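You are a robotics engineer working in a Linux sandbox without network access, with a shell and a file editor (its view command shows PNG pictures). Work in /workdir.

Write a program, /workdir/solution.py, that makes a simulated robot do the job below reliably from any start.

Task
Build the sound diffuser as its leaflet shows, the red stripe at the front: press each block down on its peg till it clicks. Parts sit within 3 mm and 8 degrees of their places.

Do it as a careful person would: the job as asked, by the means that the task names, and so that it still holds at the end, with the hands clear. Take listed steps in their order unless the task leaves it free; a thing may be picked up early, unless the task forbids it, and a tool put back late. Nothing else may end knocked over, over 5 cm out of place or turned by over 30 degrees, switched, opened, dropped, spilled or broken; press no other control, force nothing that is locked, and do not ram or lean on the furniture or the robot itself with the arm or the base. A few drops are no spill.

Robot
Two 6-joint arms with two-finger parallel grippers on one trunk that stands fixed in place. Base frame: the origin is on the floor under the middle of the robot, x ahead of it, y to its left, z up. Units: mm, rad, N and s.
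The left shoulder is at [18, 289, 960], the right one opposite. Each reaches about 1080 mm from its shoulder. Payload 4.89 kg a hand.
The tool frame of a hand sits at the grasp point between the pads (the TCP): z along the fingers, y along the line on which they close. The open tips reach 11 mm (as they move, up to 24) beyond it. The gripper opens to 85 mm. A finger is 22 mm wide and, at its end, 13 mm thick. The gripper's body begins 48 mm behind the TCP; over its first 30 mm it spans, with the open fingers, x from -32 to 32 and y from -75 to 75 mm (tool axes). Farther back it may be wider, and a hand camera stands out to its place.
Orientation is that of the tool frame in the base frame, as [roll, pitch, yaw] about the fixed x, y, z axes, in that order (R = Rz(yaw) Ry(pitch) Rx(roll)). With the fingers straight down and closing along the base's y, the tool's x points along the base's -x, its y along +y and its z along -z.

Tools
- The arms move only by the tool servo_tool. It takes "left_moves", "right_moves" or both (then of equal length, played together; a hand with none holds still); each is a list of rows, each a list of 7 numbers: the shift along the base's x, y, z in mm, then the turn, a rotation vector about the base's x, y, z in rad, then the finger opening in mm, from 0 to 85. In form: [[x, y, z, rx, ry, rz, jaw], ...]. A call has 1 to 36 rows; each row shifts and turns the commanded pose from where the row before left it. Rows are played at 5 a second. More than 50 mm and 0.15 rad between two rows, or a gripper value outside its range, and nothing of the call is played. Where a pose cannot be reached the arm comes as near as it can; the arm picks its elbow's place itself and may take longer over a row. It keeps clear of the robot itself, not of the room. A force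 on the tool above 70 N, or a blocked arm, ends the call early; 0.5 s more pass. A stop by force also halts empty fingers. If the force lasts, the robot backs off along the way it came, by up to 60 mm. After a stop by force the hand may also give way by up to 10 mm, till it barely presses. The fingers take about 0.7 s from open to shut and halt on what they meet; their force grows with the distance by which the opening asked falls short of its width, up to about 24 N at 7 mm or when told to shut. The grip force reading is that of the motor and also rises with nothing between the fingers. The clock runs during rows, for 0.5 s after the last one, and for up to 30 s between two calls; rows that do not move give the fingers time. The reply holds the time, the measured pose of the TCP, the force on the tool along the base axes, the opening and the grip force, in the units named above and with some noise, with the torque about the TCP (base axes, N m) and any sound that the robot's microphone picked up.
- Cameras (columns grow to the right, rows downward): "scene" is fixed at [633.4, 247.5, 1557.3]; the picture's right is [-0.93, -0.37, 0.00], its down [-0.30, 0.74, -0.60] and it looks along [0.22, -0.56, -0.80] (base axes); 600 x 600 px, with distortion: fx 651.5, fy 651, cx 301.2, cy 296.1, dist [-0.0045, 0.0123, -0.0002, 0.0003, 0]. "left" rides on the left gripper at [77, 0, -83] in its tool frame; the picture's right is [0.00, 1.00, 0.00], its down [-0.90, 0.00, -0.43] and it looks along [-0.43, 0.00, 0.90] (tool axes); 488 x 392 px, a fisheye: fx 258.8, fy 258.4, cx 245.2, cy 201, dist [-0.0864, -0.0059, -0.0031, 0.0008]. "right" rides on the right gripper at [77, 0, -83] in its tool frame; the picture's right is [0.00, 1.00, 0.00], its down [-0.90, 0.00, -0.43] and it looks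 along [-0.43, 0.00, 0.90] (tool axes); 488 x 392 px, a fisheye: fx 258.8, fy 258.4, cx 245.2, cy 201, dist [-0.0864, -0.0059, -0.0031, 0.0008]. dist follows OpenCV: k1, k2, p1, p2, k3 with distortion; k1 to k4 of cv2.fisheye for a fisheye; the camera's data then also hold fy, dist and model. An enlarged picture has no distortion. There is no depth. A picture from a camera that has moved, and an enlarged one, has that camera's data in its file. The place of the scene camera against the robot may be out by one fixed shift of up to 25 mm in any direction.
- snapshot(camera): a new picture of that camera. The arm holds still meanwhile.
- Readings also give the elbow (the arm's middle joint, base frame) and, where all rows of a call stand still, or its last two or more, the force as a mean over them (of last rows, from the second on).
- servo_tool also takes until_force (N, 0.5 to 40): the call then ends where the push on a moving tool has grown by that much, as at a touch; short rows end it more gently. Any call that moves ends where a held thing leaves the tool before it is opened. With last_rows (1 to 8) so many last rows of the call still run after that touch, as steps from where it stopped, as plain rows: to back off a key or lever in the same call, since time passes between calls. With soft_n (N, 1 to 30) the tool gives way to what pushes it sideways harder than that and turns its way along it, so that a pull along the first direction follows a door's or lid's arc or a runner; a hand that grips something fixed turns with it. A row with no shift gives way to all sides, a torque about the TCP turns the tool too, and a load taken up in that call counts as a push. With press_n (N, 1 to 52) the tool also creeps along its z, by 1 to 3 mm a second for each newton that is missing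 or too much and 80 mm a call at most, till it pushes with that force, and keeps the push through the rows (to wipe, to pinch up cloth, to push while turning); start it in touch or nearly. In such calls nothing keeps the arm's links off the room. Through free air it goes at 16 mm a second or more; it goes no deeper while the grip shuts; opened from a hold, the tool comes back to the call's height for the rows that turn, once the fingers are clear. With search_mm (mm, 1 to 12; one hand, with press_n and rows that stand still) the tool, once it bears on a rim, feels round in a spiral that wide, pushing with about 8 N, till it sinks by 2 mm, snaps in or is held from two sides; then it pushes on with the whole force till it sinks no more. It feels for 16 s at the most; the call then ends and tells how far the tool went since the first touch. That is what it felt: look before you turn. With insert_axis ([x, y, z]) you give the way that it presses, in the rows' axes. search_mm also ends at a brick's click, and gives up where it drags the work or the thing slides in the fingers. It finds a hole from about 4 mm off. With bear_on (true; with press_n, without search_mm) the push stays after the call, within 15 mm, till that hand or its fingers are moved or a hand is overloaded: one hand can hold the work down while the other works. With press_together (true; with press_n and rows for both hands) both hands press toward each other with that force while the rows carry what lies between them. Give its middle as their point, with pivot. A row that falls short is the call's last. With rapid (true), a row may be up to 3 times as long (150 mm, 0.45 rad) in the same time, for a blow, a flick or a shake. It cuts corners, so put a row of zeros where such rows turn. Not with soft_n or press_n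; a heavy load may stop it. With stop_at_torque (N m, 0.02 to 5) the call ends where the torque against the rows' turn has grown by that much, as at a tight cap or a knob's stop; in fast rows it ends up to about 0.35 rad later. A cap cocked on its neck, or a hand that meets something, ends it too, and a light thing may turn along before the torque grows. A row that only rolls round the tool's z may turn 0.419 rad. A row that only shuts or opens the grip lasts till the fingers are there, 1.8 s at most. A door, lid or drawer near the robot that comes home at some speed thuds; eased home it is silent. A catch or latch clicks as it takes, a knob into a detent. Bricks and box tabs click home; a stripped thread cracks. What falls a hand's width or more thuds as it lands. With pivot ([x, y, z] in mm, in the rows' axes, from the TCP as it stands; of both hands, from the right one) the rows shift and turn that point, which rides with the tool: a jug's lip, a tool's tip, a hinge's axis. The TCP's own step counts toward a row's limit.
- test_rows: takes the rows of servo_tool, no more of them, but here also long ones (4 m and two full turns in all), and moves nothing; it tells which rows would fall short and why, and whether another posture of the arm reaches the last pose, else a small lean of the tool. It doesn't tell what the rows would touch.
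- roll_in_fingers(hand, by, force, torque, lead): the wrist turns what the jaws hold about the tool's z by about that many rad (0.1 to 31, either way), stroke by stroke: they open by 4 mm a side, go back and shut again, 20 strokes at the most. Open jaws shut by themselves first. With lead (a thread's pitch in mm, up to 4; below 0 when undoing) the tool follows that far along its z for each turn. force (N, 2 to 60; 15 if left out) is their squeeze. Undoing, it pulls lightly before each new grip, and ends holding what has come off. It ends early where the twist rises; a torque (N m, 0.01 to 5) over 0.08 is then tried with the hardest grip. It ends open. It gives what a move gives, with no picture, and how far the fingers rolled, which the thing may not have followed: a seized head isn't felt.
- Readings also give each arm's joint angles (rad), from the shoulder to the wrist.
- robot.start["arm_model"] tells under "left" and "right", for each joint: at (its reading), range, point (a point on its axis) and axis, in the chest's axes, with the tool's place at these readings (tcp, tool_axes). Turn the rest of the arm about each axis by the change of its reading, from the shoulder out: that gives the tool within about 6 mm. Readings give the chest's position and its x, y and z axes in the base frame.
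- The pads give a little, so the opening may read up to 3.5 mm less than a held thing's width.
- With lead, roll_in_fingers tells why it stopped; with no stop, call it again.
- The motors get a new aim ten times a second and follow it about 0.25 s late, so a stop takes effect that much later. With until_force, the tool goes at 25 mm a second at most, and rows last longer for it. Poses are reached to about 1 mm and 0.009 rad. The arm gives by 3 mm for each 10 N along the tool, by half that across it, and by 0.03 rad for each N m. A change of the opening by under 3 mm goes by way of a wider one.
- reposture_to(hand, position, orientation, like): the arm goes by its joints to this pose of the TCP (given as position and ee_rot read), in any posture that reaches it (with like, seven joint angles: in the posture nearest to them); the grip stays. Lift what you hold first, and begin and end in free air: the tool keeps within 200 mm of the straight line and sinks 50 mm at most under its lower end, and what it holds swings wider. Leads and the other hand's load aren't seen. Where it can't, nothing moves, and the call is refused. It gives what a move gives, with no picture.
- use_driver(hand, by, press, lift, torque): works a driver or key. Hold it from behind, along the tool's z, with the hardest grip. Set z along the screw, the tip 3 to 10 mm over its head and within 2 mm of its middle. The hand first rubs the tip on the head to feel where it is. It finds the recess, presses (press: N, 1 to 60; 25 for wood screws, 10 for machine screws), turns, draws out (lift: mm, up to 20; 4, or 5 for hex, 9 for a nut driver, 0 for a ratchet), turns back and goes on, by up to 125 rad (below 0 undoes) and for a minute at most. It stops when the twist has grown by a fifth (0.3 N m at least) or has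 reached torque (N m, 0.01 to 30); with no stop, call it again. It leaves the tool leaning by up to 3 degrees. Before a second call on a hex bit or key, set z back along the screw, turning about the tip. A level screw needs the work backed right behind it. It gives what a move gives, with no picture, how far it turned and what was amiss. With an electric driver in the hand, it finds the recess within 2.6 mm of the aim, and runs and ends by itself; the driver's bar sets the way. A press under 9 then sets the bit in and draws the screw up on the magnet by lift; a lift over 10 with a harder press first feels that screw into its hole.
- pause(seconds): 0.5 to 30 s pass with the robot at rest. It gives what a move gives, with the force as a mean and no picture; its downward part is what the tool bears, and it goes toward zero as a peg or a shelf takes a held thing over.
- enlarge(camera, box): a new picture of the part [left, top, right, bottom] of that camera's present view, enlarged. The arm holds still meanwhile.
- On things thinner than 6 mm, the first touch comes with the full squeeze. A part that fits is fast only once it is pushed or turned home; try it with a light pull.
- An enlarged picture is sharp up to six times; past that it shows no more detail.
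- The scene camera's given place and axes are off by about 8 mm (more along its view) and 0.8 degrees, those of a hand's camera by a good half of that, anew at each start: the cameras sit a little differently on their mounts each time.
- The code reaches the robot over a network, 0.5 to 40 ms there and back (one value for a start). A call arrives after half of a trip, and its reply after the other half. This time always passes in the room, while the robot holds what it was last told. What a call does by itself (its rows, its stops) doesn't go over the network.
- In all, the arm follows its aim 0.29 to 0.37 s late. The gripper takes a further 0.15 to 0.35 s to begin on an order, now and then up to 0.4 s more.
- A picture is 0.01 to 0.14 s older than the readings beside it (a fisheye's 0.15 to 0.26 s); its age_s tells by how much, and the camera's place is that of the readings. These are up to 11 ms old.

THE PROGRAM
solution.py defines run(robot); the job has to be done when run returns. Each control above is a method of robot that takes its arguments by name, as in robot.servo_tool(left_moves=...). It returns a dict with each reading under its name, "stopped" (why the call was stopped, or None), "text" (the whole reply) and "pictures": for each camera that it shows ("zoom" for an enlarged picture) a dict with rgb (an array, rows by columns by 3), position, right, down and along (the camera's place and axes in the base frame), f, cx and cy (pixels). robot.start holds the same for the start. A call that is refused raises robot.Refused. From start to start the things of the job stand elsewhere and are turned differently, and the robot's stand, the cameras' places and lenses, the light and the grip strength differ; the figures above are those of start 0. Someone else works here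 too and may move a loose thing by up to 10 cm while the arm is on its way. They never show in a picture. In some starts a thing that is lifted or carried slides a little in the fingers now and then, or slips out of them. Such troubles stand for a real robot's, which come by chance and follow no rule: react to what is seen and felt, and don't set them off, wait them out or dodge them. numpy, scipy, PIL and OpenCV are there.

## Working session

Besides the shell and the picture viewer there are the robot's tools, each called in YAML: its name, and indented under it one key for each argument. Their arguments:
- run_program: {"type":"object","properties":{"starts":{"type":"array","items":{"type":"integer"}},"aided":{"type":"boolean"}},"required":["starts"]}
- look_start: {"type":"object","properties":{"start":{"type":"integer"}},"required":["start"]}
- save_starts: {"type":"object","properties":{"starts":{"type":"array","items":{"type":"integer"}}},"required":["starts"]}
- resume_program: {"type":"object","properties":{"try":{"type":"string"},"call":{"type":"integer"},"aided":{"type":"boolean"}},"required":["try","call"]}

Start 0 reads:
time_s: 0.0
left_position: [592.4, 109.6, 1037.5]
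left_ee_rot: [-3.141, 0.0, -3.142]
left_force: [0.1, 0.1, -0.3]
left_ft_torque: [0.01, -0.01, 0.02]
left_opening: 85.2
left_grasp_force: 0.1
left_joint angles: [0.309, 0.286, 0.0, 1.513, 1.798, 1.571, 0.309]
left_elbow: [171.9, 378.2, 1365.7]
right_position: [515.2, -375.7, 1035.2]
right_ee_rot: [3.142, 0.0, -3.141]
right_force: [0.3, -0.4, 0.2]
right_ft_torque: [0.01, 0.02, -0.01]
right_opening: 85.3
right_grasp_force: 0.1
right_joint angles: [-0.201, -0.094, 0.0, 1.939, 1.845, 1.571, -0.201]
right_elbow: [26.3, -405.3, 1381.1]
chest position: [-0.2, 0.1, 959.9]
chest axes: [[1.0, 0.0, 0.0], [0.0, 1.0, 0.0], [0.0, 0.0, 1.0]]
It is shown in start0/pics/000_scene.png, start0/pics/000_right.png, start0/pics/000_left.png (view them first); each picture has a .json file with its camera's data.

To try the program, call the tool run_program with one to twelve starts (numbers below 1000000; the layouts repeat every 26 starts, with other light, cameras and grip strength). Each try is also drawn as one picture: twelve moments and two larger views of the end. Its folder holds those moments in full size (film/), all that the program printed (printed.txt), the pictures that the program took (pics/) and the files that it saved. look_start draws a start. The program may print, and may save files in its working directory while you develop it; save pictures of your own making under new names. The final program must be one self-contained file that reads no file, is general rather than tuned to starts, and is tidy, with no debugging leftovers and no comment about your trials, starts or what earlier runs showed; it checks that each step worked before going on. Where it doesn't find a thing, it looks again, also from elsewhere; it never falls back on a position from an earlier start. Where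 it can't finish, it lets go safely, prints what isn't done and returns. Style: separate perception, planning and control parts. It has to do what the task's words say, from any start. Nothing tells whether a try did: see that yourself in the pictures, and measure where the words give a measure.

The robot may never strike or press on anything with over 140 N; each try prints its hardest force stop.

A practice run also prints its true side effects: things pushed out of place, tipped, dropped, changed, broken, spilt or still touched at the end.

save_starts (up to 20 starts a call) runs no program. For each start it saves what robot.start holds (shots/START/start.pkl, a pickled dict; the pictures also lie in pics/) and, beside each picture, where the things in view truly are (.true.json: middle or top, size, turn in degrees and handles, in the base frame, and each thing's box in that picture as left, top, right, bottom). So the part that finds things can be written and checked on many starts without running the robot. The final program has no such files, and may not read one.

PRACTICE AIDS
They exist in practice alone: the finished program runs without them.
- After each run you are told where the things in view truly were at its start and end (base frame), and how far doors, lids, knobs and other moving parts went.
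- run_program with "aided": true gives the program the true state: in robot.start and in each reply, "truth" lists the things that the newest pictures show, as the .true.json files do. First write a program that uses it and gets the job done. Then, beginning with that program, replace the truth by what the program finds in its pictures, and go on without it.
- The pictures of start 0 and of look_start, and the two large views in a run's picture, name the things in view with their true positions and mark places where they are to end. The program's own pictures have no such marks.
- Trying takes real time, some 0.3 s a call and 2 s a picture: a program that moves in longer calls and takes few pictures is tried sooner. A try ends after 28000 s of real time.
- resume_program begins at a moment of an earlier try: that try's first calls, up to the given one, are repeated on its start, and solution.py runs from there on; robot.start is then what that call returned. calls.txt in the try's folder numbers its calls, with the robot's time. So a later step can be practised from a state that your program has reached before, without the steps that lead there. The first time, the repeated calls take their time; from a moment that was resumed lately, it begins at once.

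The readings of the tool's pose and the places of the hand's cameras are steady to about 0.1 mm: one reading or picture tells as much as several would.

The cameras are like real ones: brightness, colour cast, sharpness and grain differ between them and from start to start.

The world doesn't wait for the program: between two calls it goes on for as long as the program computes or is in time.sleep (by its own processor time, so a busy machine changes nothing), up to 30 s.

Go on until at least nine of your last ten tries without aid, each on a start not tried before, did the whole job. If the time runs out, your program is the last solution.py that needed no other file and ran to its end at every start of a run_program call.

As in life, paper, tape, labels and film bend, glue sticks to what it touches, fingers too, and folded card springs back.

```bash
cd /workdir; ls -laR . | head -50; for f in start0/pics/*.json; do echo $f; cat $f; echo; done; nproc; free -g; python3 -c "import cv2, numpy, scipy; print(cv2.__version__, numpy.__version__, scipy.__version__)"
```

```text
.:
total 16
drwxr-xr-x  4 agent agent 4096 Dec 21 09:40 .
drwxr-xr-x 22 root  root  4096 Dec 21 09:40 ..
drwxr-xr-x  2 agent agent 4096 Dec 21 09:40 pics
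drwxr-xr-x  3 agent agent 4096 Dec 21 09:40 start0

./pics:
total 8
drwxr-xr-x 2 agent agent 4096 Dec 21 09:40 .
drwxr-xr-x 4 agent agent 4096 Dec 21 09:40 ..

./start0:
total 12
drwxr-xr-x 3 agent agent 4096 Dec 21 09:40 .
drwxr-xr-x 4 agent agent 4096 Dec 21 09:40 ..
drwxr-xr-x 2 agent agent 4096 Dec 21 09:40 pics

./start0/pics:
total 1036
drwxr-xr-x 2 agent agent   4096 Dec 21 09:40 .
drwxr-xr-x 3 agent agent   4096 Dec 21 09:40 ..
-rw-r--r-- 1 agent agent    272 Jan  1  1970 000_left.json
-rw-r--r-- 1 agent agent 268635 Jan  1  1970 000_left.png
-rw-r--r-- 1 agent agent    268 Jan  1  1970 000_right.json
-rw-r--r-- 1 agent agent 255364 Jan  1  1970 000_right.png
-rw-r--r-- 1 agent agent    274 Jan  1  1970 000_scene.json
-rw-r--r-- 1 agent agent 511222 Jan  1  1970 000_scene.png
start0/pics/000_left.json
{"position": [516.1, 109.8, 1120.9], "right": [-0.0022, 1.0, -0.0008], "down": [0.9028, 0.0023, 0.4301], "along": [0.4301, 0.0002, -0.9028], "f": 258.8, "cx": 245.2, "cy": 201.0, "fy": 258.4, "dist": [-0.0864, -0.0059, -0.0031, 0.0008], "model": "fisheye", "age_s": 0.194}
start0/pics/000_right.json
{"position": [437.7, -374.5, 1119.5], "right": [-0.0021, 1.0, -0.001], "down": [0.9029, 0.0023, 0.4298], "along": [0.4298, 0.0, -0.9029], "f": 258.8, "cx": 245.2, "cy": 201.0, "fy": 258.4, "dist": [-0.0864, -0.0059, -0.0031, 0.0008], "model": "fisheye", "age_s": 0.25}
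start0/pics/000_scene.json
{"position": [633.4, 247.5, 1557.3], "right": [-0.9286, -0.371, 0.0], "down": [-0.2973, 0.7443, -0.598], "along": [0.2218, -0.5553, -0.8015], "f": 651.5, "cx": 301.2, "cy": 296.1, "fy": 651.0, "dist": [-0.0045, 0.0123, -0.0002, 0.0003, 0], "model": "radial", "age_s": 0.104}
2
               total        used        free      shared  buff/cache   available
Mem:               3           0           3           0           0           3
Swap:              0           0           0
4.12.0 2.3.5 1.16.1
```

View /workdir/start0/pics/000_scene.png

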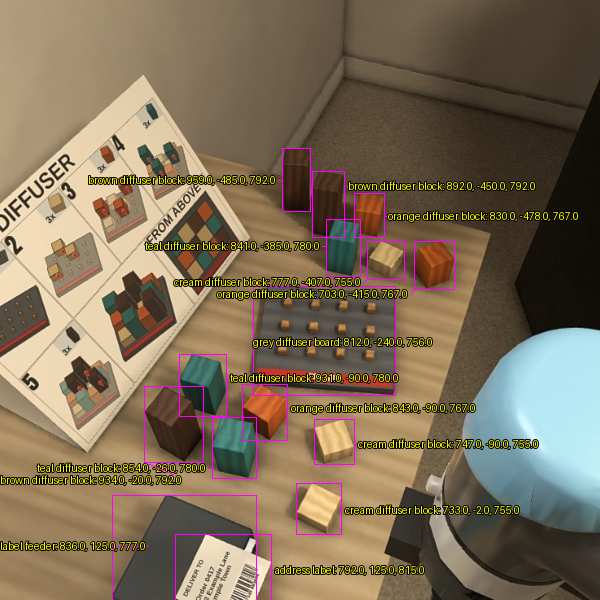

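View /workdir/start0/pics/000_right.png

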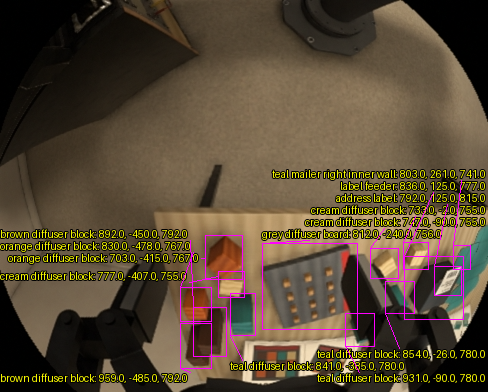

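View /workdir/start0/pics/000_left.png

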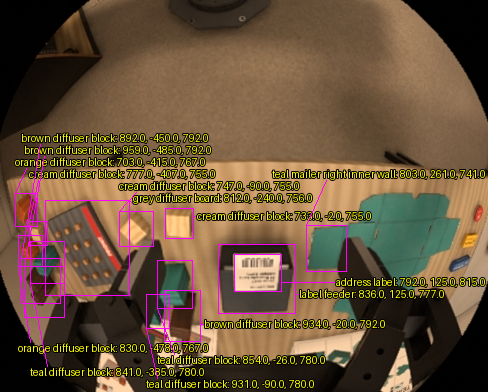

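save_starts:
  starts: [0,1,2,3,4,5,6,7,8,9,10,11,12]

```text
shots/0: start.pkl, pics/000_scene.true.json, pics/000_right.true.json, pics/000_left.true.json
shots/1: start.pkl, pics/000_scene.true.json, pics/000_right.true.json, pics/000_left.true.json
shots/2: start.pkl, pics/000_scene.true.json, pics/000_right.true.json, pics/000_left.true.json
shots/3: start.pkl, pics/000_scene.true.json, pics/000_right.true.json, pics/000_left.true.json
shots/4: start.pkl, pics/000_scene.true.json, pics/000_right.true.json, pics/000_left.true.json
shots/5: start.pkl, pics/000_scene.true.json, pics/000_right.true.json, pics/000_left.true.json
shots/6: start.pkl, pics/000_scene.true.json, pics/000_right.true.json, pics/000_left.true.json
shots/7: start.pkl, pics/000_scene.true.json, pics/000_right.true.json, pics/000_left.true.json
shots/8: start.pkl, pics/000_scene.true.json, pics/000_right.true.json, pics/000_left.true.json
shots/9: start.pkl, pics/000_scene.true.json, pics/000_right.true.json, pics/000_left.true.json
shots/10: start.pkl, pics/000_scene.true.json, pics/000_right.true.json, pics/000_left.true.json
shots/11: start.pkl, pics/000_scene.true.json, pics/000_right.true.json, pics/000_left.true.json
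shots/12: start.pkl, pics/000_scene.true.json, pics/000_right.true.json, pics/000_left.true.json
```

look_start:
  start: 1

```text
time_s: 0.0
left_position: [559.6, 28.2, 1063.6]
left_ee_rot: [-3.142, 0.0, -3.141]
left_force: [-0.7, 0.3, -0.1]
left_ft_torque: [-0.01, -0.01, 0.0]
left_opening: 85.0
left_grasp_force: 0.1
left_joint angles: [0.452, 0.319, 0.0, 1.401, 1.719, 1.571, 0.452]
left_elbow: [177.5, 357.5, 1364.6]
right_position: [471.7, -469.6, 1013.8]
right_ee_rot: [3.141, 0.0, 3.141]
right_force: [0.6, 0.2, -0.1]
right_ft_torque: [0.01, -0.02, -0.01]
right_opening: 85.3
right_grasp_force: 0.0
right_joint angles: [-0.449, -0.19, 0.0, 2.075, 1.885, 1.571, -0.449]
right_elbow: [-8.7, -378.5, 1380.1]
chest position: [-0.1, -0.2, 960.1]
chest axes: [[1.0, 0.0, 0.0], [0.0, 1.0, 0.0], [0.0, 0.0, 1.0]]
pictures: runs/002_start1/pics/000_scene.png, runs/002_start1/pics/000_right.png, runs/002_start1/pics/000_left.png
```

save_starts:
  starts: [13,14,15]

```text
shots/13: start.pkl, pics/000_scene.true.json, pics/000_right.true.json, pics/000_left.true.json
shots/14: start.pkl, pics/000_scene.true.json, pics/000_right.true.json, pics/000_left.true.json
shots/15: start.pkl, pics/000_scene.true.json, pics/000_right.true.json, pics/000_left.true.json
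```

```bash
cd /workdir; ls shots/0 shots/0/pics; python3 -c "
import json
d=json.load(open('shots/0/pics/000_scene.true.json'))
print(type(d))
for x in (d if isinstance(d,list) else d.items()): print(x)
d=json.load(open('shots/0/pics/000_left.true.json'))
for x in (d if isinstance(d,list) else d.items()): print(x)
import pickle
s=pickle.load(open('shots/0/start.pkl','rb'))
for k,v in s.items():
    if k!='pictures': print(k, v)
for k,v in s['pictures'].items():
    print(k,{a:(b if a!='rgb' else (b.shape,b.dtype)) for a,b in v.items()})
"
```

```text
shots/0:
pics
start.pkl

shots/0/pics:
000_left.json
000_left.png
000_left.true.json
000_right.json
000_right.png
000_right.true.json
000_scene.json
000_scene.png
000_scene.true.json
<class 'dict'>
('time_s', 0.0)
('things', [{'name': 'grey diffuser board', 'centre': [812.0, -240.0, 756.0], 'size': [194.0, 164.0, 31.0], 'yaw': -163.0, 'tilt': 0, 'foot_top_z': [740.0, 771.0], 'box': [253, 286, 395, 395]}, {'name': 'cream diffuser block', 'centre': [747.0, -90.0, 755.0], 'size': [40.0, 40.0, 30.0], 'yaw': -51.0, 'tilt': 0, 'foot_top_z': [740.0, 770.0], 'box': [314, 419, 354, 464]}, {'name': 'cream diffuser block', 'centre': [777.0, -407.0, 755.0], 'size': [40.0, 40.0, 30.0], 'yaw': -101.0, 'tilt': 0, 'foot_top_z': [740.0, 770.0], 'box': [367, 241, 404, 279]}, {'name': 'cream diffuser block', 'centre': [733.0, -2.0, 755.0], 'size': [40.0, 40.0, 30.0], 'yaw': -5.0, 'tilt': 0, 'foot_top_z': [740.0, 770.0], 'box': [296, 483, 341, 534]}, {'name': 'orange diffuser block', 'centre': [703.0, -415.0, 767.0], 'size': [40.0, 40.0, 55.0], 'yaw': 136.0, 'tilt': 0, 'foot_top_z': [740.0, 795.0], 'box': [414, 241, 454, 289]}, {'name': 'orange diffuser block', 'centre': [843.0, -90.0, 767.0], 'size': [40.0, 40.0, 55.0], 'yaw': -102.0, 'tilt':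 0, 'foot_top_z': [740.0, 795.0], 'box': [242, 384, 287, 440]}, {'name': 'orange diffuser block', 'centre': [830.0, -478.0, 767.0], 'size': [40.0, 40.0, 55.0], 'yaw': -83.0, 'tilt': 0, 'foot_top_z': [740.0, 795.0], 'box': [354, 193, 384, 237]}, {'name': 'teal diffuser block', 'centre': [854.0, -26.0, 780.0], 'size': [40.0, 40.0, 80.0], 'yaw': -81.0, 'tilt': 0, 'foot_top_z': [740.0, 820.0], 'box': [212, 417, 256, 478]}, {'name': 'teal diffuser block', 'centre': [841.0, -385.0, 780.0], 'size': [40.0, 40.0, 80.0], 'yaw': -84.0, 'tilt': 0, 'foot_top_z': [740.0, 820.0], 'box': [326, 219, 360, 276]}, {'name': 'teal diffuser block', 'centre': [931.0, -90.0, 780.0], 'size': [40.0, 40.0, 80.0], 'yaw': -86.0, 'tilt': 0, 'foot_top_z': [740.0, 820.0], 'box': [179, 354, 226, 416]}, {'name': 'brown diffuser block', 'centre': [959.0, -485.0, 792.0], 'size': [40.0, 40.0, 105.0], 'yaw': -73.0, 'tilt': 0, 'foot_top_z': [740.0, 845.0], 'box': [282, 148, 310, 211]}, {'name': 'brown diffuser block', 'centre': [934.0, -20.0, 792.0], 'size': [40.0, 40.0, 105.0], 'yaw': -99.0, 'tilt': 0, 'foot_top_z': [740.0, 845.0], 'box': [144, 386, 203, 462]}, {'name': 'brown diffuser block', 'centre': [892.0, -450.0, 792.0], 'size': [40.0, 40.0, 105.0], 'yaw': -83.0, 'tilt': 0, 'foot_top_z': [740.0, 845.0], 'box': [312, 171, 344, 237]}, {'name': 'address label', 'centre': [792.0, 125.0, 815.0], 'size': [70.0, 78.0, 0.0], 'yaw': -90.0, 'tilt': 0, 'foot_top_z': [814.0, 816.0], 'box': [175, 534, 271, 602]}, {'name': 'label feeder', 'centre': [836.0, 125.0, 777.0], 'size': [120.0, 118.0, 75.0], 'yaw': -90.0, 'tilt': 0, 'foot_top_z': [740.0, 815.0], 'box': [112, 495, 256, 602]}, {'name': 'teal mailer right inner wall', 'centre': [803.0, 261.0, 741.0], 'handles': [[803.0, 238.0, 741.0]], 'moves': 'turns', 'axis':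 [-1.0, 0.0, 0.0], 'pivot': [803.0, 292.0, 741.0], 'now': 0.0, 'shut_open': [90.0, 0.0]}])
('time_s', 0.0)
('things', [{'name': 'grey diffuser board', 'centre': [812.0, -240.0, 756.0], 'size': [194.0, 164.0, 31.0], 'yaw': -163.0, 'tilt': 0, 'foot_top_z': [740.0, 771.0], 'box': [45, 200, 129, 295]}, {'name': 'cream diffuser block', 'centre': [747.0, -90.0, 755.0], 'size': [40.0, 40.0, 30.0], 'yaw': -51.0, 'tilt': 0, 'foot_top_z': [740.0, 770.0], 'box': [119, 211, 153, 246]}, {'name': 'cream diffuser block', 'centre': [777.0, -407.0, 755.0], 'size': [40.0, 40.0, 30.0], 'yaw': -101.0, 'tilt': 0, 'foot_top_z': [740.0, 770.0], 'box': [29, 221, 47, 245]}, {'name': 'cream diffuser block', 'centre': [733.0, -2.0, 755.0], 'size': [40.0, 40.0, 30.0], 'yaw': -5.0, 'tilt': 0, 'foot_top_z': [740.0, 770.0], 'box': [165, 208, 193, 238]}, {'name': 'orange diffuser block', 'centre': [703.0, -415.0, 767.0], 'size': [40.0, 40.0, 55.0], 'yaw': 136.0, 'tilt': 0, 'foot_top_z': [740.0, 795.0], 'box': [15, 193, 37, 226]}, {'name': 'orange diffuser block', 'centre': [843.0, -90.0, 767.0], 'size': [40.0, 40.0, 55.0], 'yaw': -102.0, 'tilt': 0, 'foot_top_z': [740.0, 795.0]}, {'name': 'orange diffuser block', 'centre': [830.0, -478.0, 767.0], 'size': [40.0, 40.0, 55.0], 'yaw': -83.0, 'tilt': 0, 'foot_top_z': [740.0, 795.0], 'box': [18, 235, 42, 266]}, {'name': 'teal diffuser block', 'centre': [854.0, -26.0, 780.0], 'size': [40.0, 40.0, 80.0], 'yaw': -81.0, 'tilt': 0, 'foot_top_z': [740.0, 820.0], 'box': [157, 260, 192, 308]}, {'name': 'teal diffuser block', 'centre': [841.0, -385.0, 780.0], 'size': [40.0, 40.0, 80.0], 'yaw': -84.0, 'tilt': 0, 'foot_top_z': [740.0, 820.0], 'box': [30, 241, 64, 283]}, {'name': 'teal diffuser block', 'centre': [931.0, -90.0, 780.0], 'size': [40.0, 40.0, 80.0], 'yaw': -86.0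, 'tilt': 0, 'foot_top_z': [740.0, 820.0], 'box': [146, 294, 169, 328]}, {'name': 'brown diffuser block', 'centre': [959.0, -485.0, 792.0], 'size': [40.0, 40.0, 105.0], 'yaw': -73.0, 'tilt': 0, 'foot_top_z': [740.0, 845.0], 'box': [24, 266, 64, 317]}, {'name': 'brown diffuser block', 'centre': [934.0, -20.0, 792.0], 'size': [40.0, 40.0, 105.0], 'yaw': -99.0, 'tilt': 0, 'foot_top_z': [740.0, 845.0], 'box': [164, 290, 200, 341]}, {'name': 'brown diffuser block', 'centre': [892.0, -450.0, 792.0], 'size': [40.0, 40.0, 105.0], 'yaw': -83.0, 'tilt': 0, 'foot_top_z': [740.0, 845.0], 'box': [21, 258, 60, 303]}, {'name': 'address label', 'centre': [792.0, 125.0, 815.0], 'size': [70.0, 78.0, 0.0], 'yaw': -90.0, 'tilt': 0, 'foot_top_z': [814.0, 816.0], 'box': [234, 254, 281, 291]}, {'name': 'label feeder', 'centre': [836.0, 125.0, 777.0], 'size': [120.0, 118.0, 75.0], 'yaw': -90.0, 'tilt': 0, 'foot_top_z': [740.0, 815.0], 'box': [218, 244, 295, 313]}, {'name': 'teal mailer right inner wall', 'centre': [803.0, 261.0, 741.0], 'handles': [[803.0, 238.0, 741.0]], 'moves': 'turns', 'axis': [-1.0, 0.0, 0.0], 'pivot': [803.0, 292.0, 741.0], 'now': 0.0, 'shut_open': [90.0, 0.0], 'box': [306, 225, 346, 271]}])
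stopped None
text time_s: 0.0
left_position: [592.4, 109.6, 1037.5]
left_ee_rot: [-3.141, 0.0, -3.142]
left_force: [0.1, 0.1, -0.3]
left_ft_torque: [0.01, -0.01, 0.02]
left_opening: 85.2
left_grasp_force: 0.1
left_joint angles: [0.309, 0.286, 0.0, 1.513, 1.798, 1.571, 0.309]
left_elbow: [171.9, 378.2, 1365.7]
right_position: [515.2, -375.7, 1035.2]
right_ee_rot: [3.142, 0.0, -3.141]
right_force: [0.3, -0.4, 0.2]
right_ft_torque: [0.01, 0.02, -0.01]
right_opening: 85.3
right_grasp_force: 0.1
right_joint angles: [-0.201, -0.094, 0.0, 1.939, 1.845, 1.571, -0.201]
right_elbow: [26.3, -405.3, 1381.1]
chest position: [-0.2, 0.1, 959.9]
chest axes: [[1.0, 0.0, 0.0], [0.0, 1.0, 0.0], [0.0, 0.0, 1.0]]
time_s 0.0
left_position [592.4, 109.6, 1037.5]
left_ee_rot [-3.141, 0.0, -3.142]
left_force [0.1, 0.1, -0.3]
left_ft_torque [0.01, -0.01, 0.02]
left_opening 85.2
left_grasp_force 0.1
left_joint angles [0.309, 0.286, 0.0, 1.513, 1.798, 1.571, 0.309]
left_elbow [171.9, 378.2, 1365.7]
right_position [515.2, -375.7, 1035.2]
right_ee_rot [3.142, 0.0, -3.141]
right_force [0.3, -0.4, 0.2]
right_ft_torque [0.01, 0.02, -0.01]
right_opening 85.3
right_grasp_force 0.1
right_joint angles [-0.201, -0.094, 0.0, 1.939, 1.845, 1.571, -0.201]
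right_elbow [26.3, -405.3, 1381.1]
chest position [-0.2, 0.1, 959.9]
chest axes [[1.0, 0.0, 0.0], [0.0, 1.0, 0.0], [0.0, 0.0, 1.0]]
arm_model {'left': {'at': [0.3084, 0.28554, 0.0, 1.51268, 1.79804, 1.5708, 0.30823], 'range': [[-2.96706, 2.96706], [-1.65806, 1.95477], [0.0, 0.0], [0.03491, 2.86234], [-1.15192, 4.76475], [-2.96706, 2.96706], [-3.05433, 3.05433]], 'point': [[60.0, 420.0, 0.0], [18.1, 288.5, 0.0], [18.1, 288.5, 0.0], [171.9, 377.0, 407.8], [535.8, 261.1, 319.4], [497.3, 140.1, 319.4], [592.6, 109.8, 219.4]], 'axis': [[0.0, 0.0, -1.0], [0.3035, 0.9528, 0.0], [0.0, 0.0, 0.0], [0.3035, 0.9528, 0.0], [-0.3035, -0.9528, 0.0], [0.9528, -0.3035, 0.0], [0.0001, 0.0, 1.0]], 'slides': [False, False, False, False, False, False, False], 'tcp': [592.6, 109.7, 77.4], 'tool_axes': [[-1.0, 0.0, 0.0001], [0.0, 1.0, 0.0], [-0.0001, 0.0, -1.0]]}, 'right': {'at': [-0.20001, -0.0946, 0.0, 1.93924, 1.84464, 1.5708, -0.20001], 'range': [[-2.96706, 2.96706], [-1.65806, 1.95477], [0.0, 0.0], [0.03491, 2.86234], [-1.15192, 4.76475], [-2.96706, 2.96706], [-3.05433, 3.05433]], 'point': [[60.0, -420.0, 0.0], [87.4, -284.8, 0.0], [87.4, -284.8, 0.0], [22.1, -405.2, 423.1], [391.9, -480.2, 317.1], [417.2, -355.7, 317.1], [515.2, -375.6, 217.1]], 'axis': [[0.0, 0.0, 1.0], [0.1988, 0.98, 0.0], [0.0, 0.0, 0.0], [0.1988, 0.98, 0.0], [-0.1988, -0.98, 0.0], [-0.98, 0.1988, 0.0], [0.0, 0.0, -1.0]], 'slides': [False, False, False, False, False, False, False], 'tcp': [515.2, -375.6, 75.0], 'tool_axes': [[-1.0, 0.0, 0.0], [0.0, 1.0, 0.0], [0.0, 0.0, -1.0]]}}
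scene {'position': array([ 633.4,  247.5, 1557.3]), 'right': array([-0.9286, -0.371 ,  0.    ]), 'down': array([-0.2973,  0.7443, -0.598 ]), 'along': array([ 0.2218, -0.5553, -0.8015]), 'f': 651.5, 'cx': 301.2, 'cy': 296.1, 'fy': 651.0, 'dist': array([-0.0045,  0.0123, -0.0002,  0.0003,  0.    ]), 'model': 'radial', 'age_s': 0.104, 'rgb': ((600, 600, 3), dtype('uint8'))}
right {'position': array([ 437.7, -374.5, 1119.5]), 'right': array([-0.0021,  1.    , -0.001 ]), 'down': array([0.9029, 0.0023, 0.4298]), 'along': array([ 0.4298,  0.    , -0.9029]), 'f': 258.8, 'cx': 245.2, 'cy': 201.0, 'fy': 258.4, 'dist': array([-0.0864, -0.0059, -0.0031,  0.0008]), 'model': 'fisheye', 'age_s': 0.25, 'rgb': ((392, 488, 3), dtype('uint8'))}
left {'position': array([ 516.1,  109.8, 1120.9]), 'right': array([-2.2e-03,  1.0e+00, -8.0e-04]), 'down': array([0.9028, 0.0023, 0.4301]), 'along': array([ 4.301e-01,  2.000e-04, -9.028e-01]), 'f': 258.8, 'cx': 245.2, 'cy': 201.0, 'fy': 258.4, 'dist': array([-0.0864, -0.0059, -0.0031,  0.0008]), 'model': 'fisheye', 'age_s': 0.194, 'rgb': ((392, 488, 3), dtype('uint8'))}
```

save_starts:
  starts: [16,17,18,19,20,21,22,23,24,25]

```text
shots/16: start.pkl, pics/000_scene.true.json, pics/000_right.true.json, pics/000_left.true.json
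shots/17: start.pkl, pics/000_scene.true.json, pics/000_right.true.json, pics/000_left.true.json
shots/18: start.pkl, pics/000_scene.true.json, pics/000_right.true.json, pics/000_left.true.json
shots/19: start.pkl, pics/000_scene.true.json, pics/000_right.true.json, pics/000_left.true.json
shots/20: start.pkl, pics/000_scene.true.json, pics/000_right.true.json, pics/000_left.true.json
shots/21: start.pkl, pics/000_scene.true.json, pics/000_right.true.json, pics/000_left.true.json
shots/22: start.pkl, pics/000_scene.true.json, pics/000_right.true.json, pics/000_left.true.json
shots/23: start.pkl, pics/000_scene.true.json, pics/000_right.true.json, pics/000_left.true.json
shots/24: start.pkl, pics/000_scene.true.json, pics/000_right.true.json, pics/000_left.true.json
shots/25: start.pkl, pics/000_scene.true.json, pics/000_right.true.json, pics/000_left.true.json
```

```bash
cd /workdir; mkdir -p view tools; cat > tools/mont.py <<'EOF'
import sys, cv2, numpy as np
def mont(files, out, cols=3, scale=1.0):
    ims=[cv2.imread(f) if isinstance(f,str) else f for f in files]
    h=max(i.shape[0] for i in ims); w=max(i.shape[1] for i in ims)
    rows=(len(ims)+cols-1)//cols
    M=np.zeros((rows*h,cols*w,3),np.uint8)
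    for k,i in enumerate(ims):
        r,c=divmod(k,cols); M[r*h:r*h+i.shape[0],c*w:c*w+i.shape[1]]=i
    if scale!=1: M=cv2.resize(M,None,fx=scale,fy=scale,interpolation=cv2.INTER_AREA if scale<1 else cv2.INTER_CUBIC)
    cv2.imwrite(out,M)
if __name__=='__main__':
    mont(sys.argv[4:],sys.argv[1],int(sys.argv[2]),float(sys.argv[3]))
EOF
python3 tools/mont.py view/m0.png 3 1 shots/{0,1,2,3,4,5}/pics/000_scene.png
python3 tools/mont.py view/m1.png 3 1 shots/{6,7,8,9,10,11}/pics/000_scene.png
```

```text
(no output)
```

View /workdir/view/m0.png

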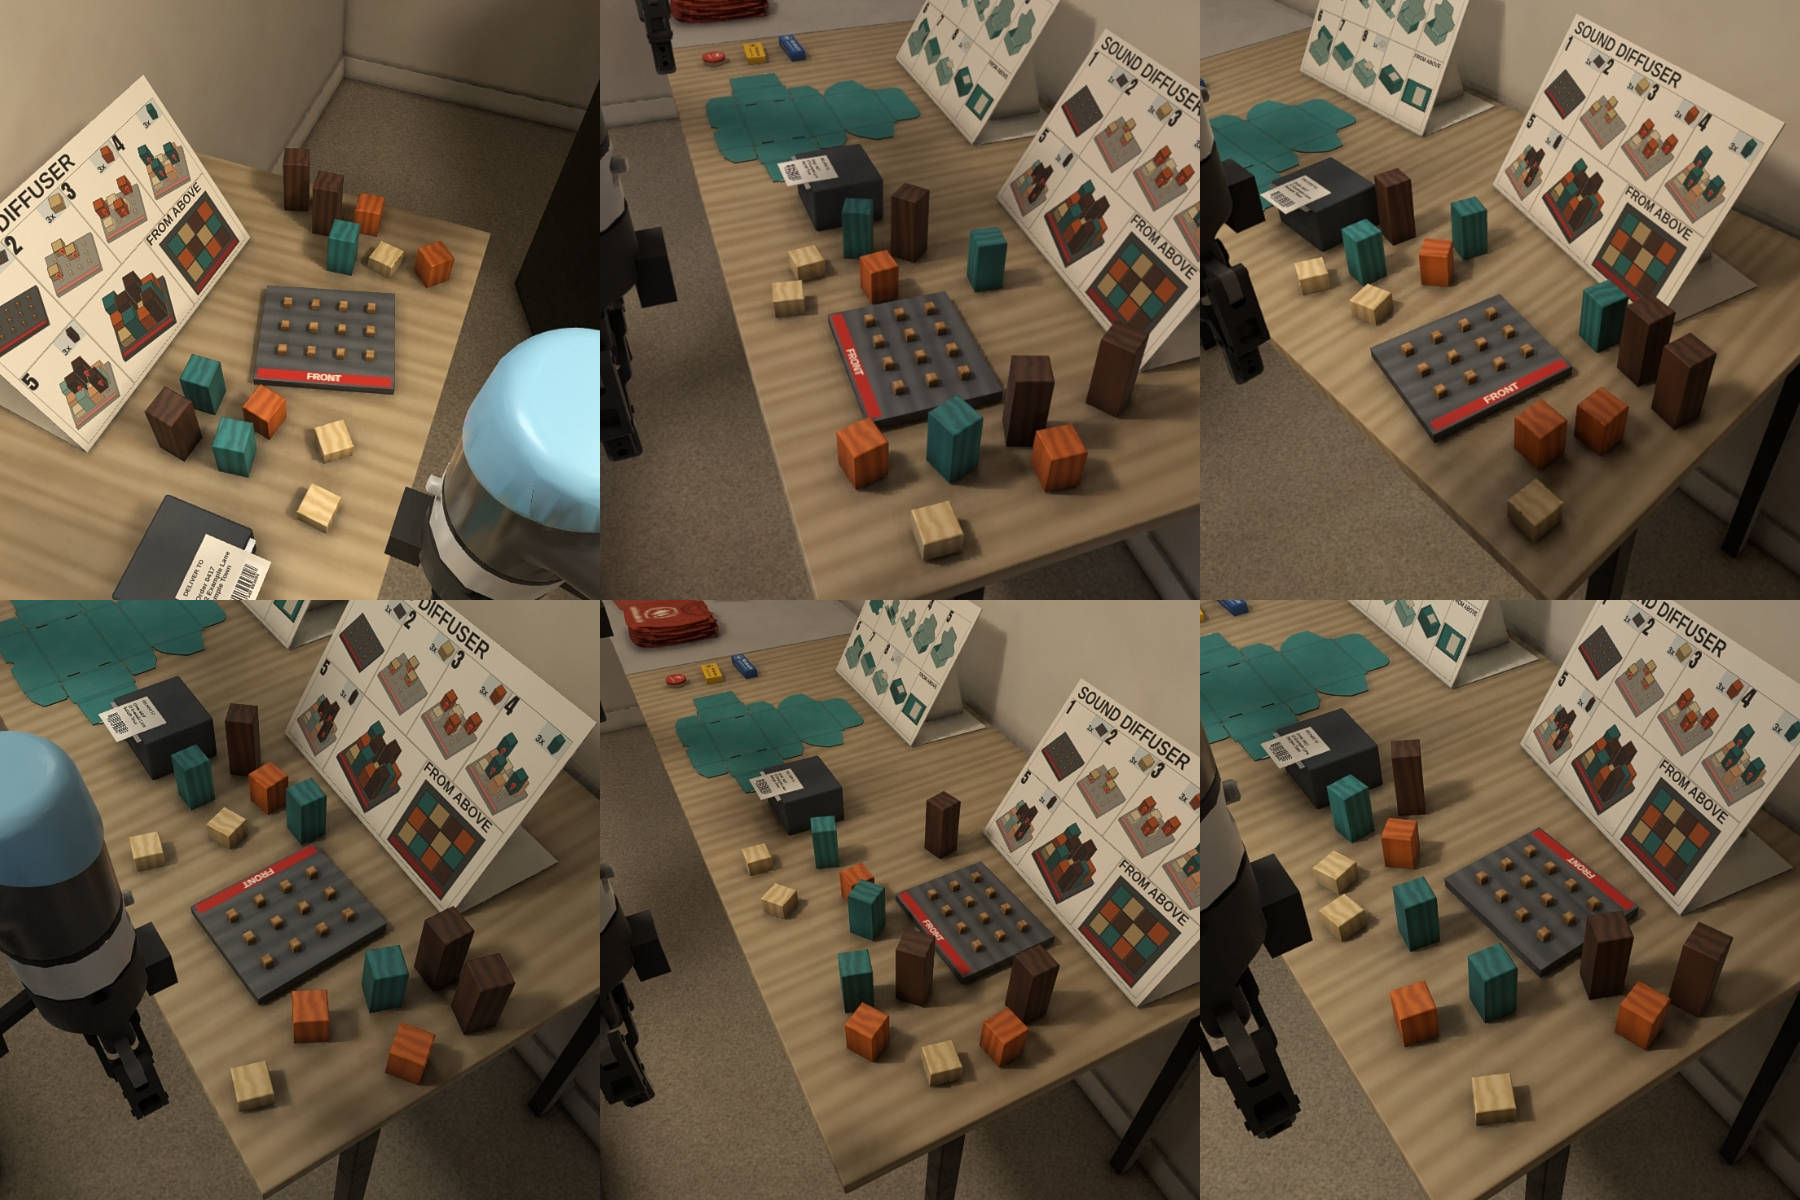

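View /workdir/view/m1.png

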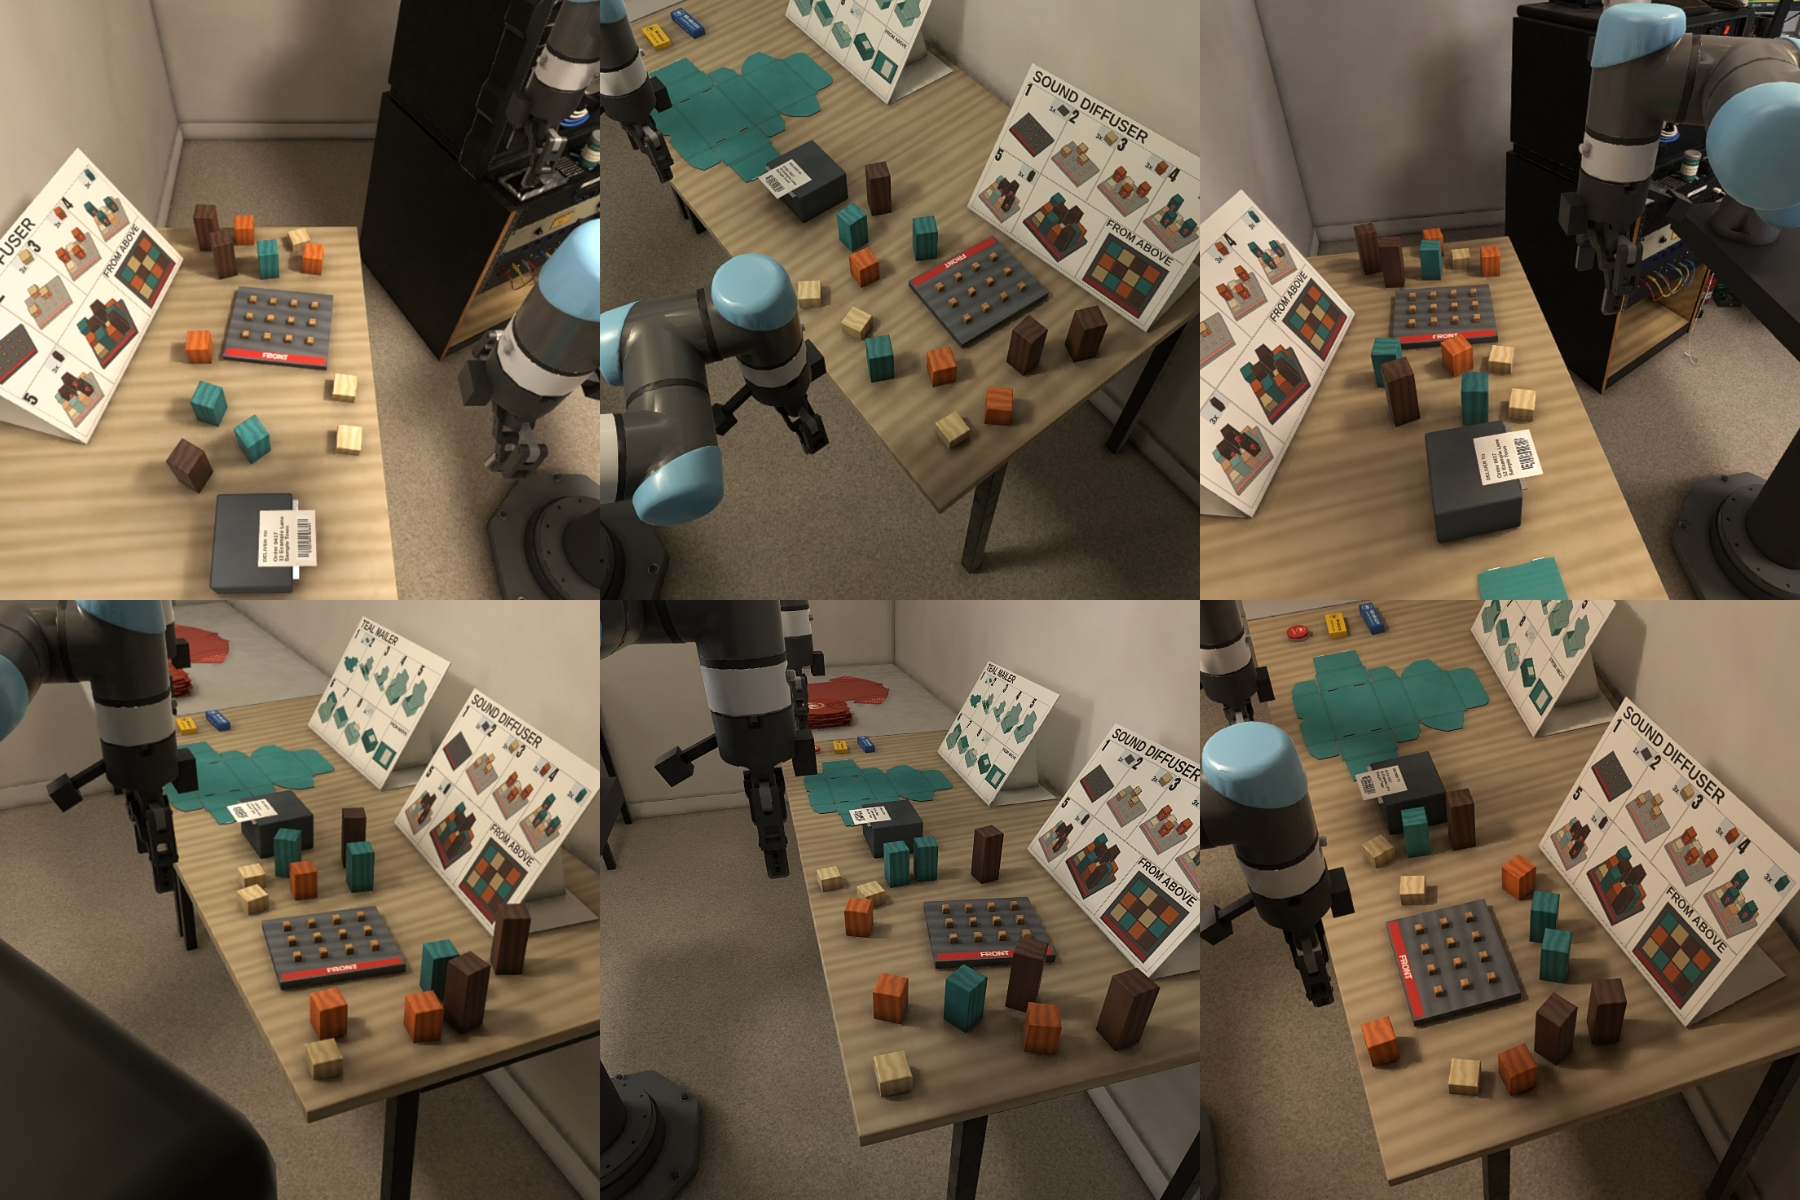

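```bash
cd /workdir; python3 tools/mont.py view/m2.png 4 0.8 shots/{12,13,14,15,16,17,18,19}/pics/000_scene.png
python3 tools/mont.py view/m3.png 3 0.9 shots/{20,21,22,23,24,25}/pics/000_scene.png
python3 - <<'EOF'
import json,pickle,numpy as np
for s in range(26):
    T={}
    for c in ['scene','left','right']:
        for t in json.load(open(f'shots/{s}/pics/000_{c}.true.json'))['things']:
            T[(t['name'],tuple(t['centre']))]=t
    st=pickle.load(open(f'shots/{s}/start.pkl','rb'))
    b=[t for t in T.values() if 'board' in t['name']][0]
    bl=[t for t in T.values() if 'block' in t['name']]
    P=np.array([t['centre'] for t in bl])
    D=np.linalg.norm(P[:,None,:2]-P[None,:,:2],axis=2)+np.eye(len(P))*1e3
    fe=[t for t in T.values() if 'feeder' in t['name']]
    print(s,b['centre'],b['yaw'],b['size'],len(bl),'x',P[:,0].min(),P[:,0].max(),'y',P[:,1].min(),P[:,1].max(),'mind',D.min().round(),'cam',st['pictures']['scene']['position'],st['pictures']['scene']['f'],st['pictures']['right']['f'], st['chest position'], fe[0]['centre'] if fe else None, fe[0]['yaw'] if fe else None)
EOF
```

```text
0 [812.0, -240.0, 756.0] -163.0 [194.0, 164.0, 31.0] 12 x 703.0 959.0 y -485.0 -2.0 mind 65.0 cam [ 633.4  247.5 1557.3] 651.5 258.8 [-0.2, 0.1, 959.9] [836.0, 125.0, 777.0] -90.0
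1 [776.0, -243.0, 756.0] -92.0 [194.0, 164.0, 31.0] 12 x 657.0 974.0 y -489.0 -2.0 mind 63.0 cam [ 531.  -874.5 1405.9] 752.7 258.8 [-0.1, -0.2, 960.1] [786.0, 125.0, 777.0] -90.0
2 [736.0, -362.0, 756.0] -11.0 [194.0, 164.0, 31.0] 12 x 638.0 900.0 y -584.0 -77.0 mind 71.0 cam [ 317.  -821.5 1399.9] 715.5 258.8 [-0.0, 0.1, 960.0] [786.0, 25.0, 777.0] -90.0
3 [780.0, -311.0, 756.0] -177.0 [194.0, 164.0, 31.0] 12 x 631.0 899.0 y -550.0 -29.0 mind 71.0 cam [ 519.  -768.9 1542.9] 740.2 258.8 [0.1, 0.1, 959.9] [786.0, 75.0, 777.0] -90.0
4 [968.0, -262.0, 756.0] -87.0 [194.0, 164.0, 31.0] 12 x 713.0 1011.0 y -472.0 12.0 mind 67.0 cam [ 572.4 -808.3 1449.2] 617.6 258.8 [-0.1, 0.2, 960.2] [836.0, 125.0, 777.0] -90.0
5 [949.0, -262.0, 756.0] 94.0 [194.0, 164.0, 31.0] 12 x 719.0 1002.0 y -484.0 -3.0 mind 72.0 cam [ 536.2 -787.9 1476. ] 744.0 258.8 [0.1, -0.1, 960.1] [836.0, 125.0, 777.0] -90.0
6 [807.0, -312.0, 756.0] 173.0 [194.0, 164.0, 31.0] 12 x 691.0 964.0 y -552.0 -30.0 mind 72.0 cam [ 764.2  217.  1582.2] 494.1 258.8 [-0.0, 0.0, 960.0] [836.0, 75.0, 777.0] -90.0
7 [946.0, -318.0, 756.0] 176.0 [194.0, 164.0, 31.0] 12 x 698.0 1003.0 y -523.0 -41.0 mind 83.0 cam [ 351.8 -867.6 1870.9] 749.3 258.8 [0.1, 0.1, 960.2] [836.0, 75.0, 777.0] -90.0
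8 [781.0, -304.0, 756.0] 175.0 [194.0, 164.0, 31.0] 12 x 661.0 920.0 y -546.0 -51.0 mind 74.0 cam [ 846.2  433.8 1389.5] 490.0 258.8 [-0.1, 0.1, 960.0] [786.0, 75.0, 777.0] -90.0
9 [745.0, -246.0, 756.0] -10.0 [194.0, 164.0, 31.0] 12 x 634.0 974.0 y -478.0 3.0 mind 62.0 cam [  327.2 -1176.7  1518.7] 802.0 258.8 [0.2, -0.0, 960.0] [786.0, 125.0, 777.0] -90.0
10 [865.0, -234.0, 756.0] -10.0 [194.0, 164.0, 31.0] 12 x 630.0 955.0 y -489.0 -11.0 mind 60.0 cam [ 548.9 -883.7 1314.7] 516.7 258.8 [-0.0, 0.2, 959.9] [786.0, 125.0, 777.0] -90.0
11 [760.0, -187.0, 756.0] -92.0 [194.0, 164.0, 31.0] 12 x 623.0 933.0 y -409.0 71.0 mind 69.0 cam [ 590.9 -912.5 1770.5] 802.0 258.8 [0.1, 0.2, 960.2] [786.0, 175.0, 777.0] -90.0
12 [891.0, -370.0, 756.0] -178.0 [194.0, 164.0, 31.0] 12 x 638.0 962.0 y -578.0 -104.0 mind 82.0 cam [ 657.2 -918.  1458.4] 641.0 258.8 [0.1, 0.0, 959.9] [786.0, 25.0, 777.0] -90.0
13 [822.0, -254.0, 756.0] -89.0 [194.0, 164.0, 31.0] 12 x 656.0 971.0 y -497.0 23.0 mind 70.0 cam [ 523.  -715.1 1550.6] 722.7 258.8 [0.1, 0.0, 960.0] [786.0, 125.0, 777.0] -90.0
14 [822.0, -319.0, 756.0] 176.0 [194.0, 164.0, 31.0] 12 x 632.0 911.0 y -591.0 -108.0 mind 65.0 cam [ 418.9  387.4 1057.4] 654.7 258.8 [-0.1, 0.1, 959.8] [786.0, 25.0, 777.0] -90.0
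15 [743.0, -219.0, 756.0] -94.0 [194.0, 164.0, 31.0] 12 x 719.0 954.0 y -447.0 67.0 mind 78.0 cam [ 764.2 -757.4 1479.9] 558.1 258.8 [0.0, -0.0, 960.1] [836.0, 175.0, 777.0] -90.0
16 [830.0, -198.0, 756.0] -75.0 [194.0, 164.0, 31.0] 12 x 649.0 940.0 y -434.0 72.0 mind 66.0 cam [ 630.   380.9 1521. ] 607.1 258.8 [0.1, 0.0, 960.1] [786.0, 175.0, 777.0] -90.0
17 [761.0, -300.0, 756.0] -92.0 [194.0, 164.0, 31.0] 12 x 672.0 967.0 y -529.0 -37.0 mind 70.0 cam [  390.6 -1228.   1475.1] 802.0 258.8 [-0.0, -0.1, 960.1] [786.0, 75.0, 777.0] -90.0
18 [759.0, -193.0, 756.0] -86.0 [194.0, 164.0, 31.0] 12 x 628.0 912.0 y -445.0 36.0 mind 68.0 cam [ 646.8  285.1 1595.9] 703.8 258.8 [0.1, 0.0, 960.1] [786.0, 175.0, 777.0] -90.0
19 [764.0, -220.0, 756.0] 5.0 [194.0, 164.0, 31.0] 12 x 637.0 907.0 y -446.0 56.0 mind 74.0 cam [ 612.8  286.  1602.7] 623.4 258.8 [0.2, -0.0, 960.3] [786.0, 175.0, 777.0] -90.0
20 [720.0, -333.0, 756.0] 179.0 [194.0, 164.0, 31.0] 12 x 651.0 940.0 y -541.0 -43.0 mind 66.0 cam [  547.4 -1203.9  1627.3] 802.0 258.8 [-0.1, 0.1, 960.0] [786.0, 75.0, 777.0] -90.0
21 [887.0, -349.0, 756.0] 89.0 [194.0, 164.0, 31.0] 12 x 630.0 951.0 y -587.0 -102.0 mind 72.0 cam [ 537.   626.9 1592.7] 802.0 258.8 [-0.1, 0.0, 960.1] [786.0, 25.0, 777.0] -90.0
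22 [740.0, -197.0, 756.0] -7.0 [194.0, 164.0, 31.0] 12 x 638.0 905.0 y -450.0 70.0 mind 67.0 cam [ 531.5 -597.7 1563.2] 547.9 258.8 [-0.1, 0.1, 960.1] [786.0, 175.0, 777.0] -90.0
23 [839.0, -226.0, 756.0] 173.0 [194.0, 164.0, 31.0] 12 x 626.0 967.0 y -494.0 14.0 mind 67.0 cam [ 632.9 -711.8 1517.5] 621.7 258.8 [-0.3, 0.1, 960.1] [786.0, 125.0, 777.0] -90.0
24 [931.0, -257.0, 756.0] 101.0 [194.0, 164.0, 31.0] 12 x 685.0 1013.0 y -493.0 3.0 mind 67.0 cam [ 533.4 -837.5 1367.2] 671.9 258.8 [0.1, -0.0, 960.0] [836.0, 125.0, 777.0] -90.0
25 [762.0, -318.0, 756.0] 177.0 [194.0, 164.0, 31.0] 12 x 663.0 960.0 y -533.0 -32.0 mind 69.0 cam [ 558.5 -798.5 1471.7] 781.4 258.8 [0.0, -0.1, 959.8] [786.0, 75.0, 777.0] -90.0
```

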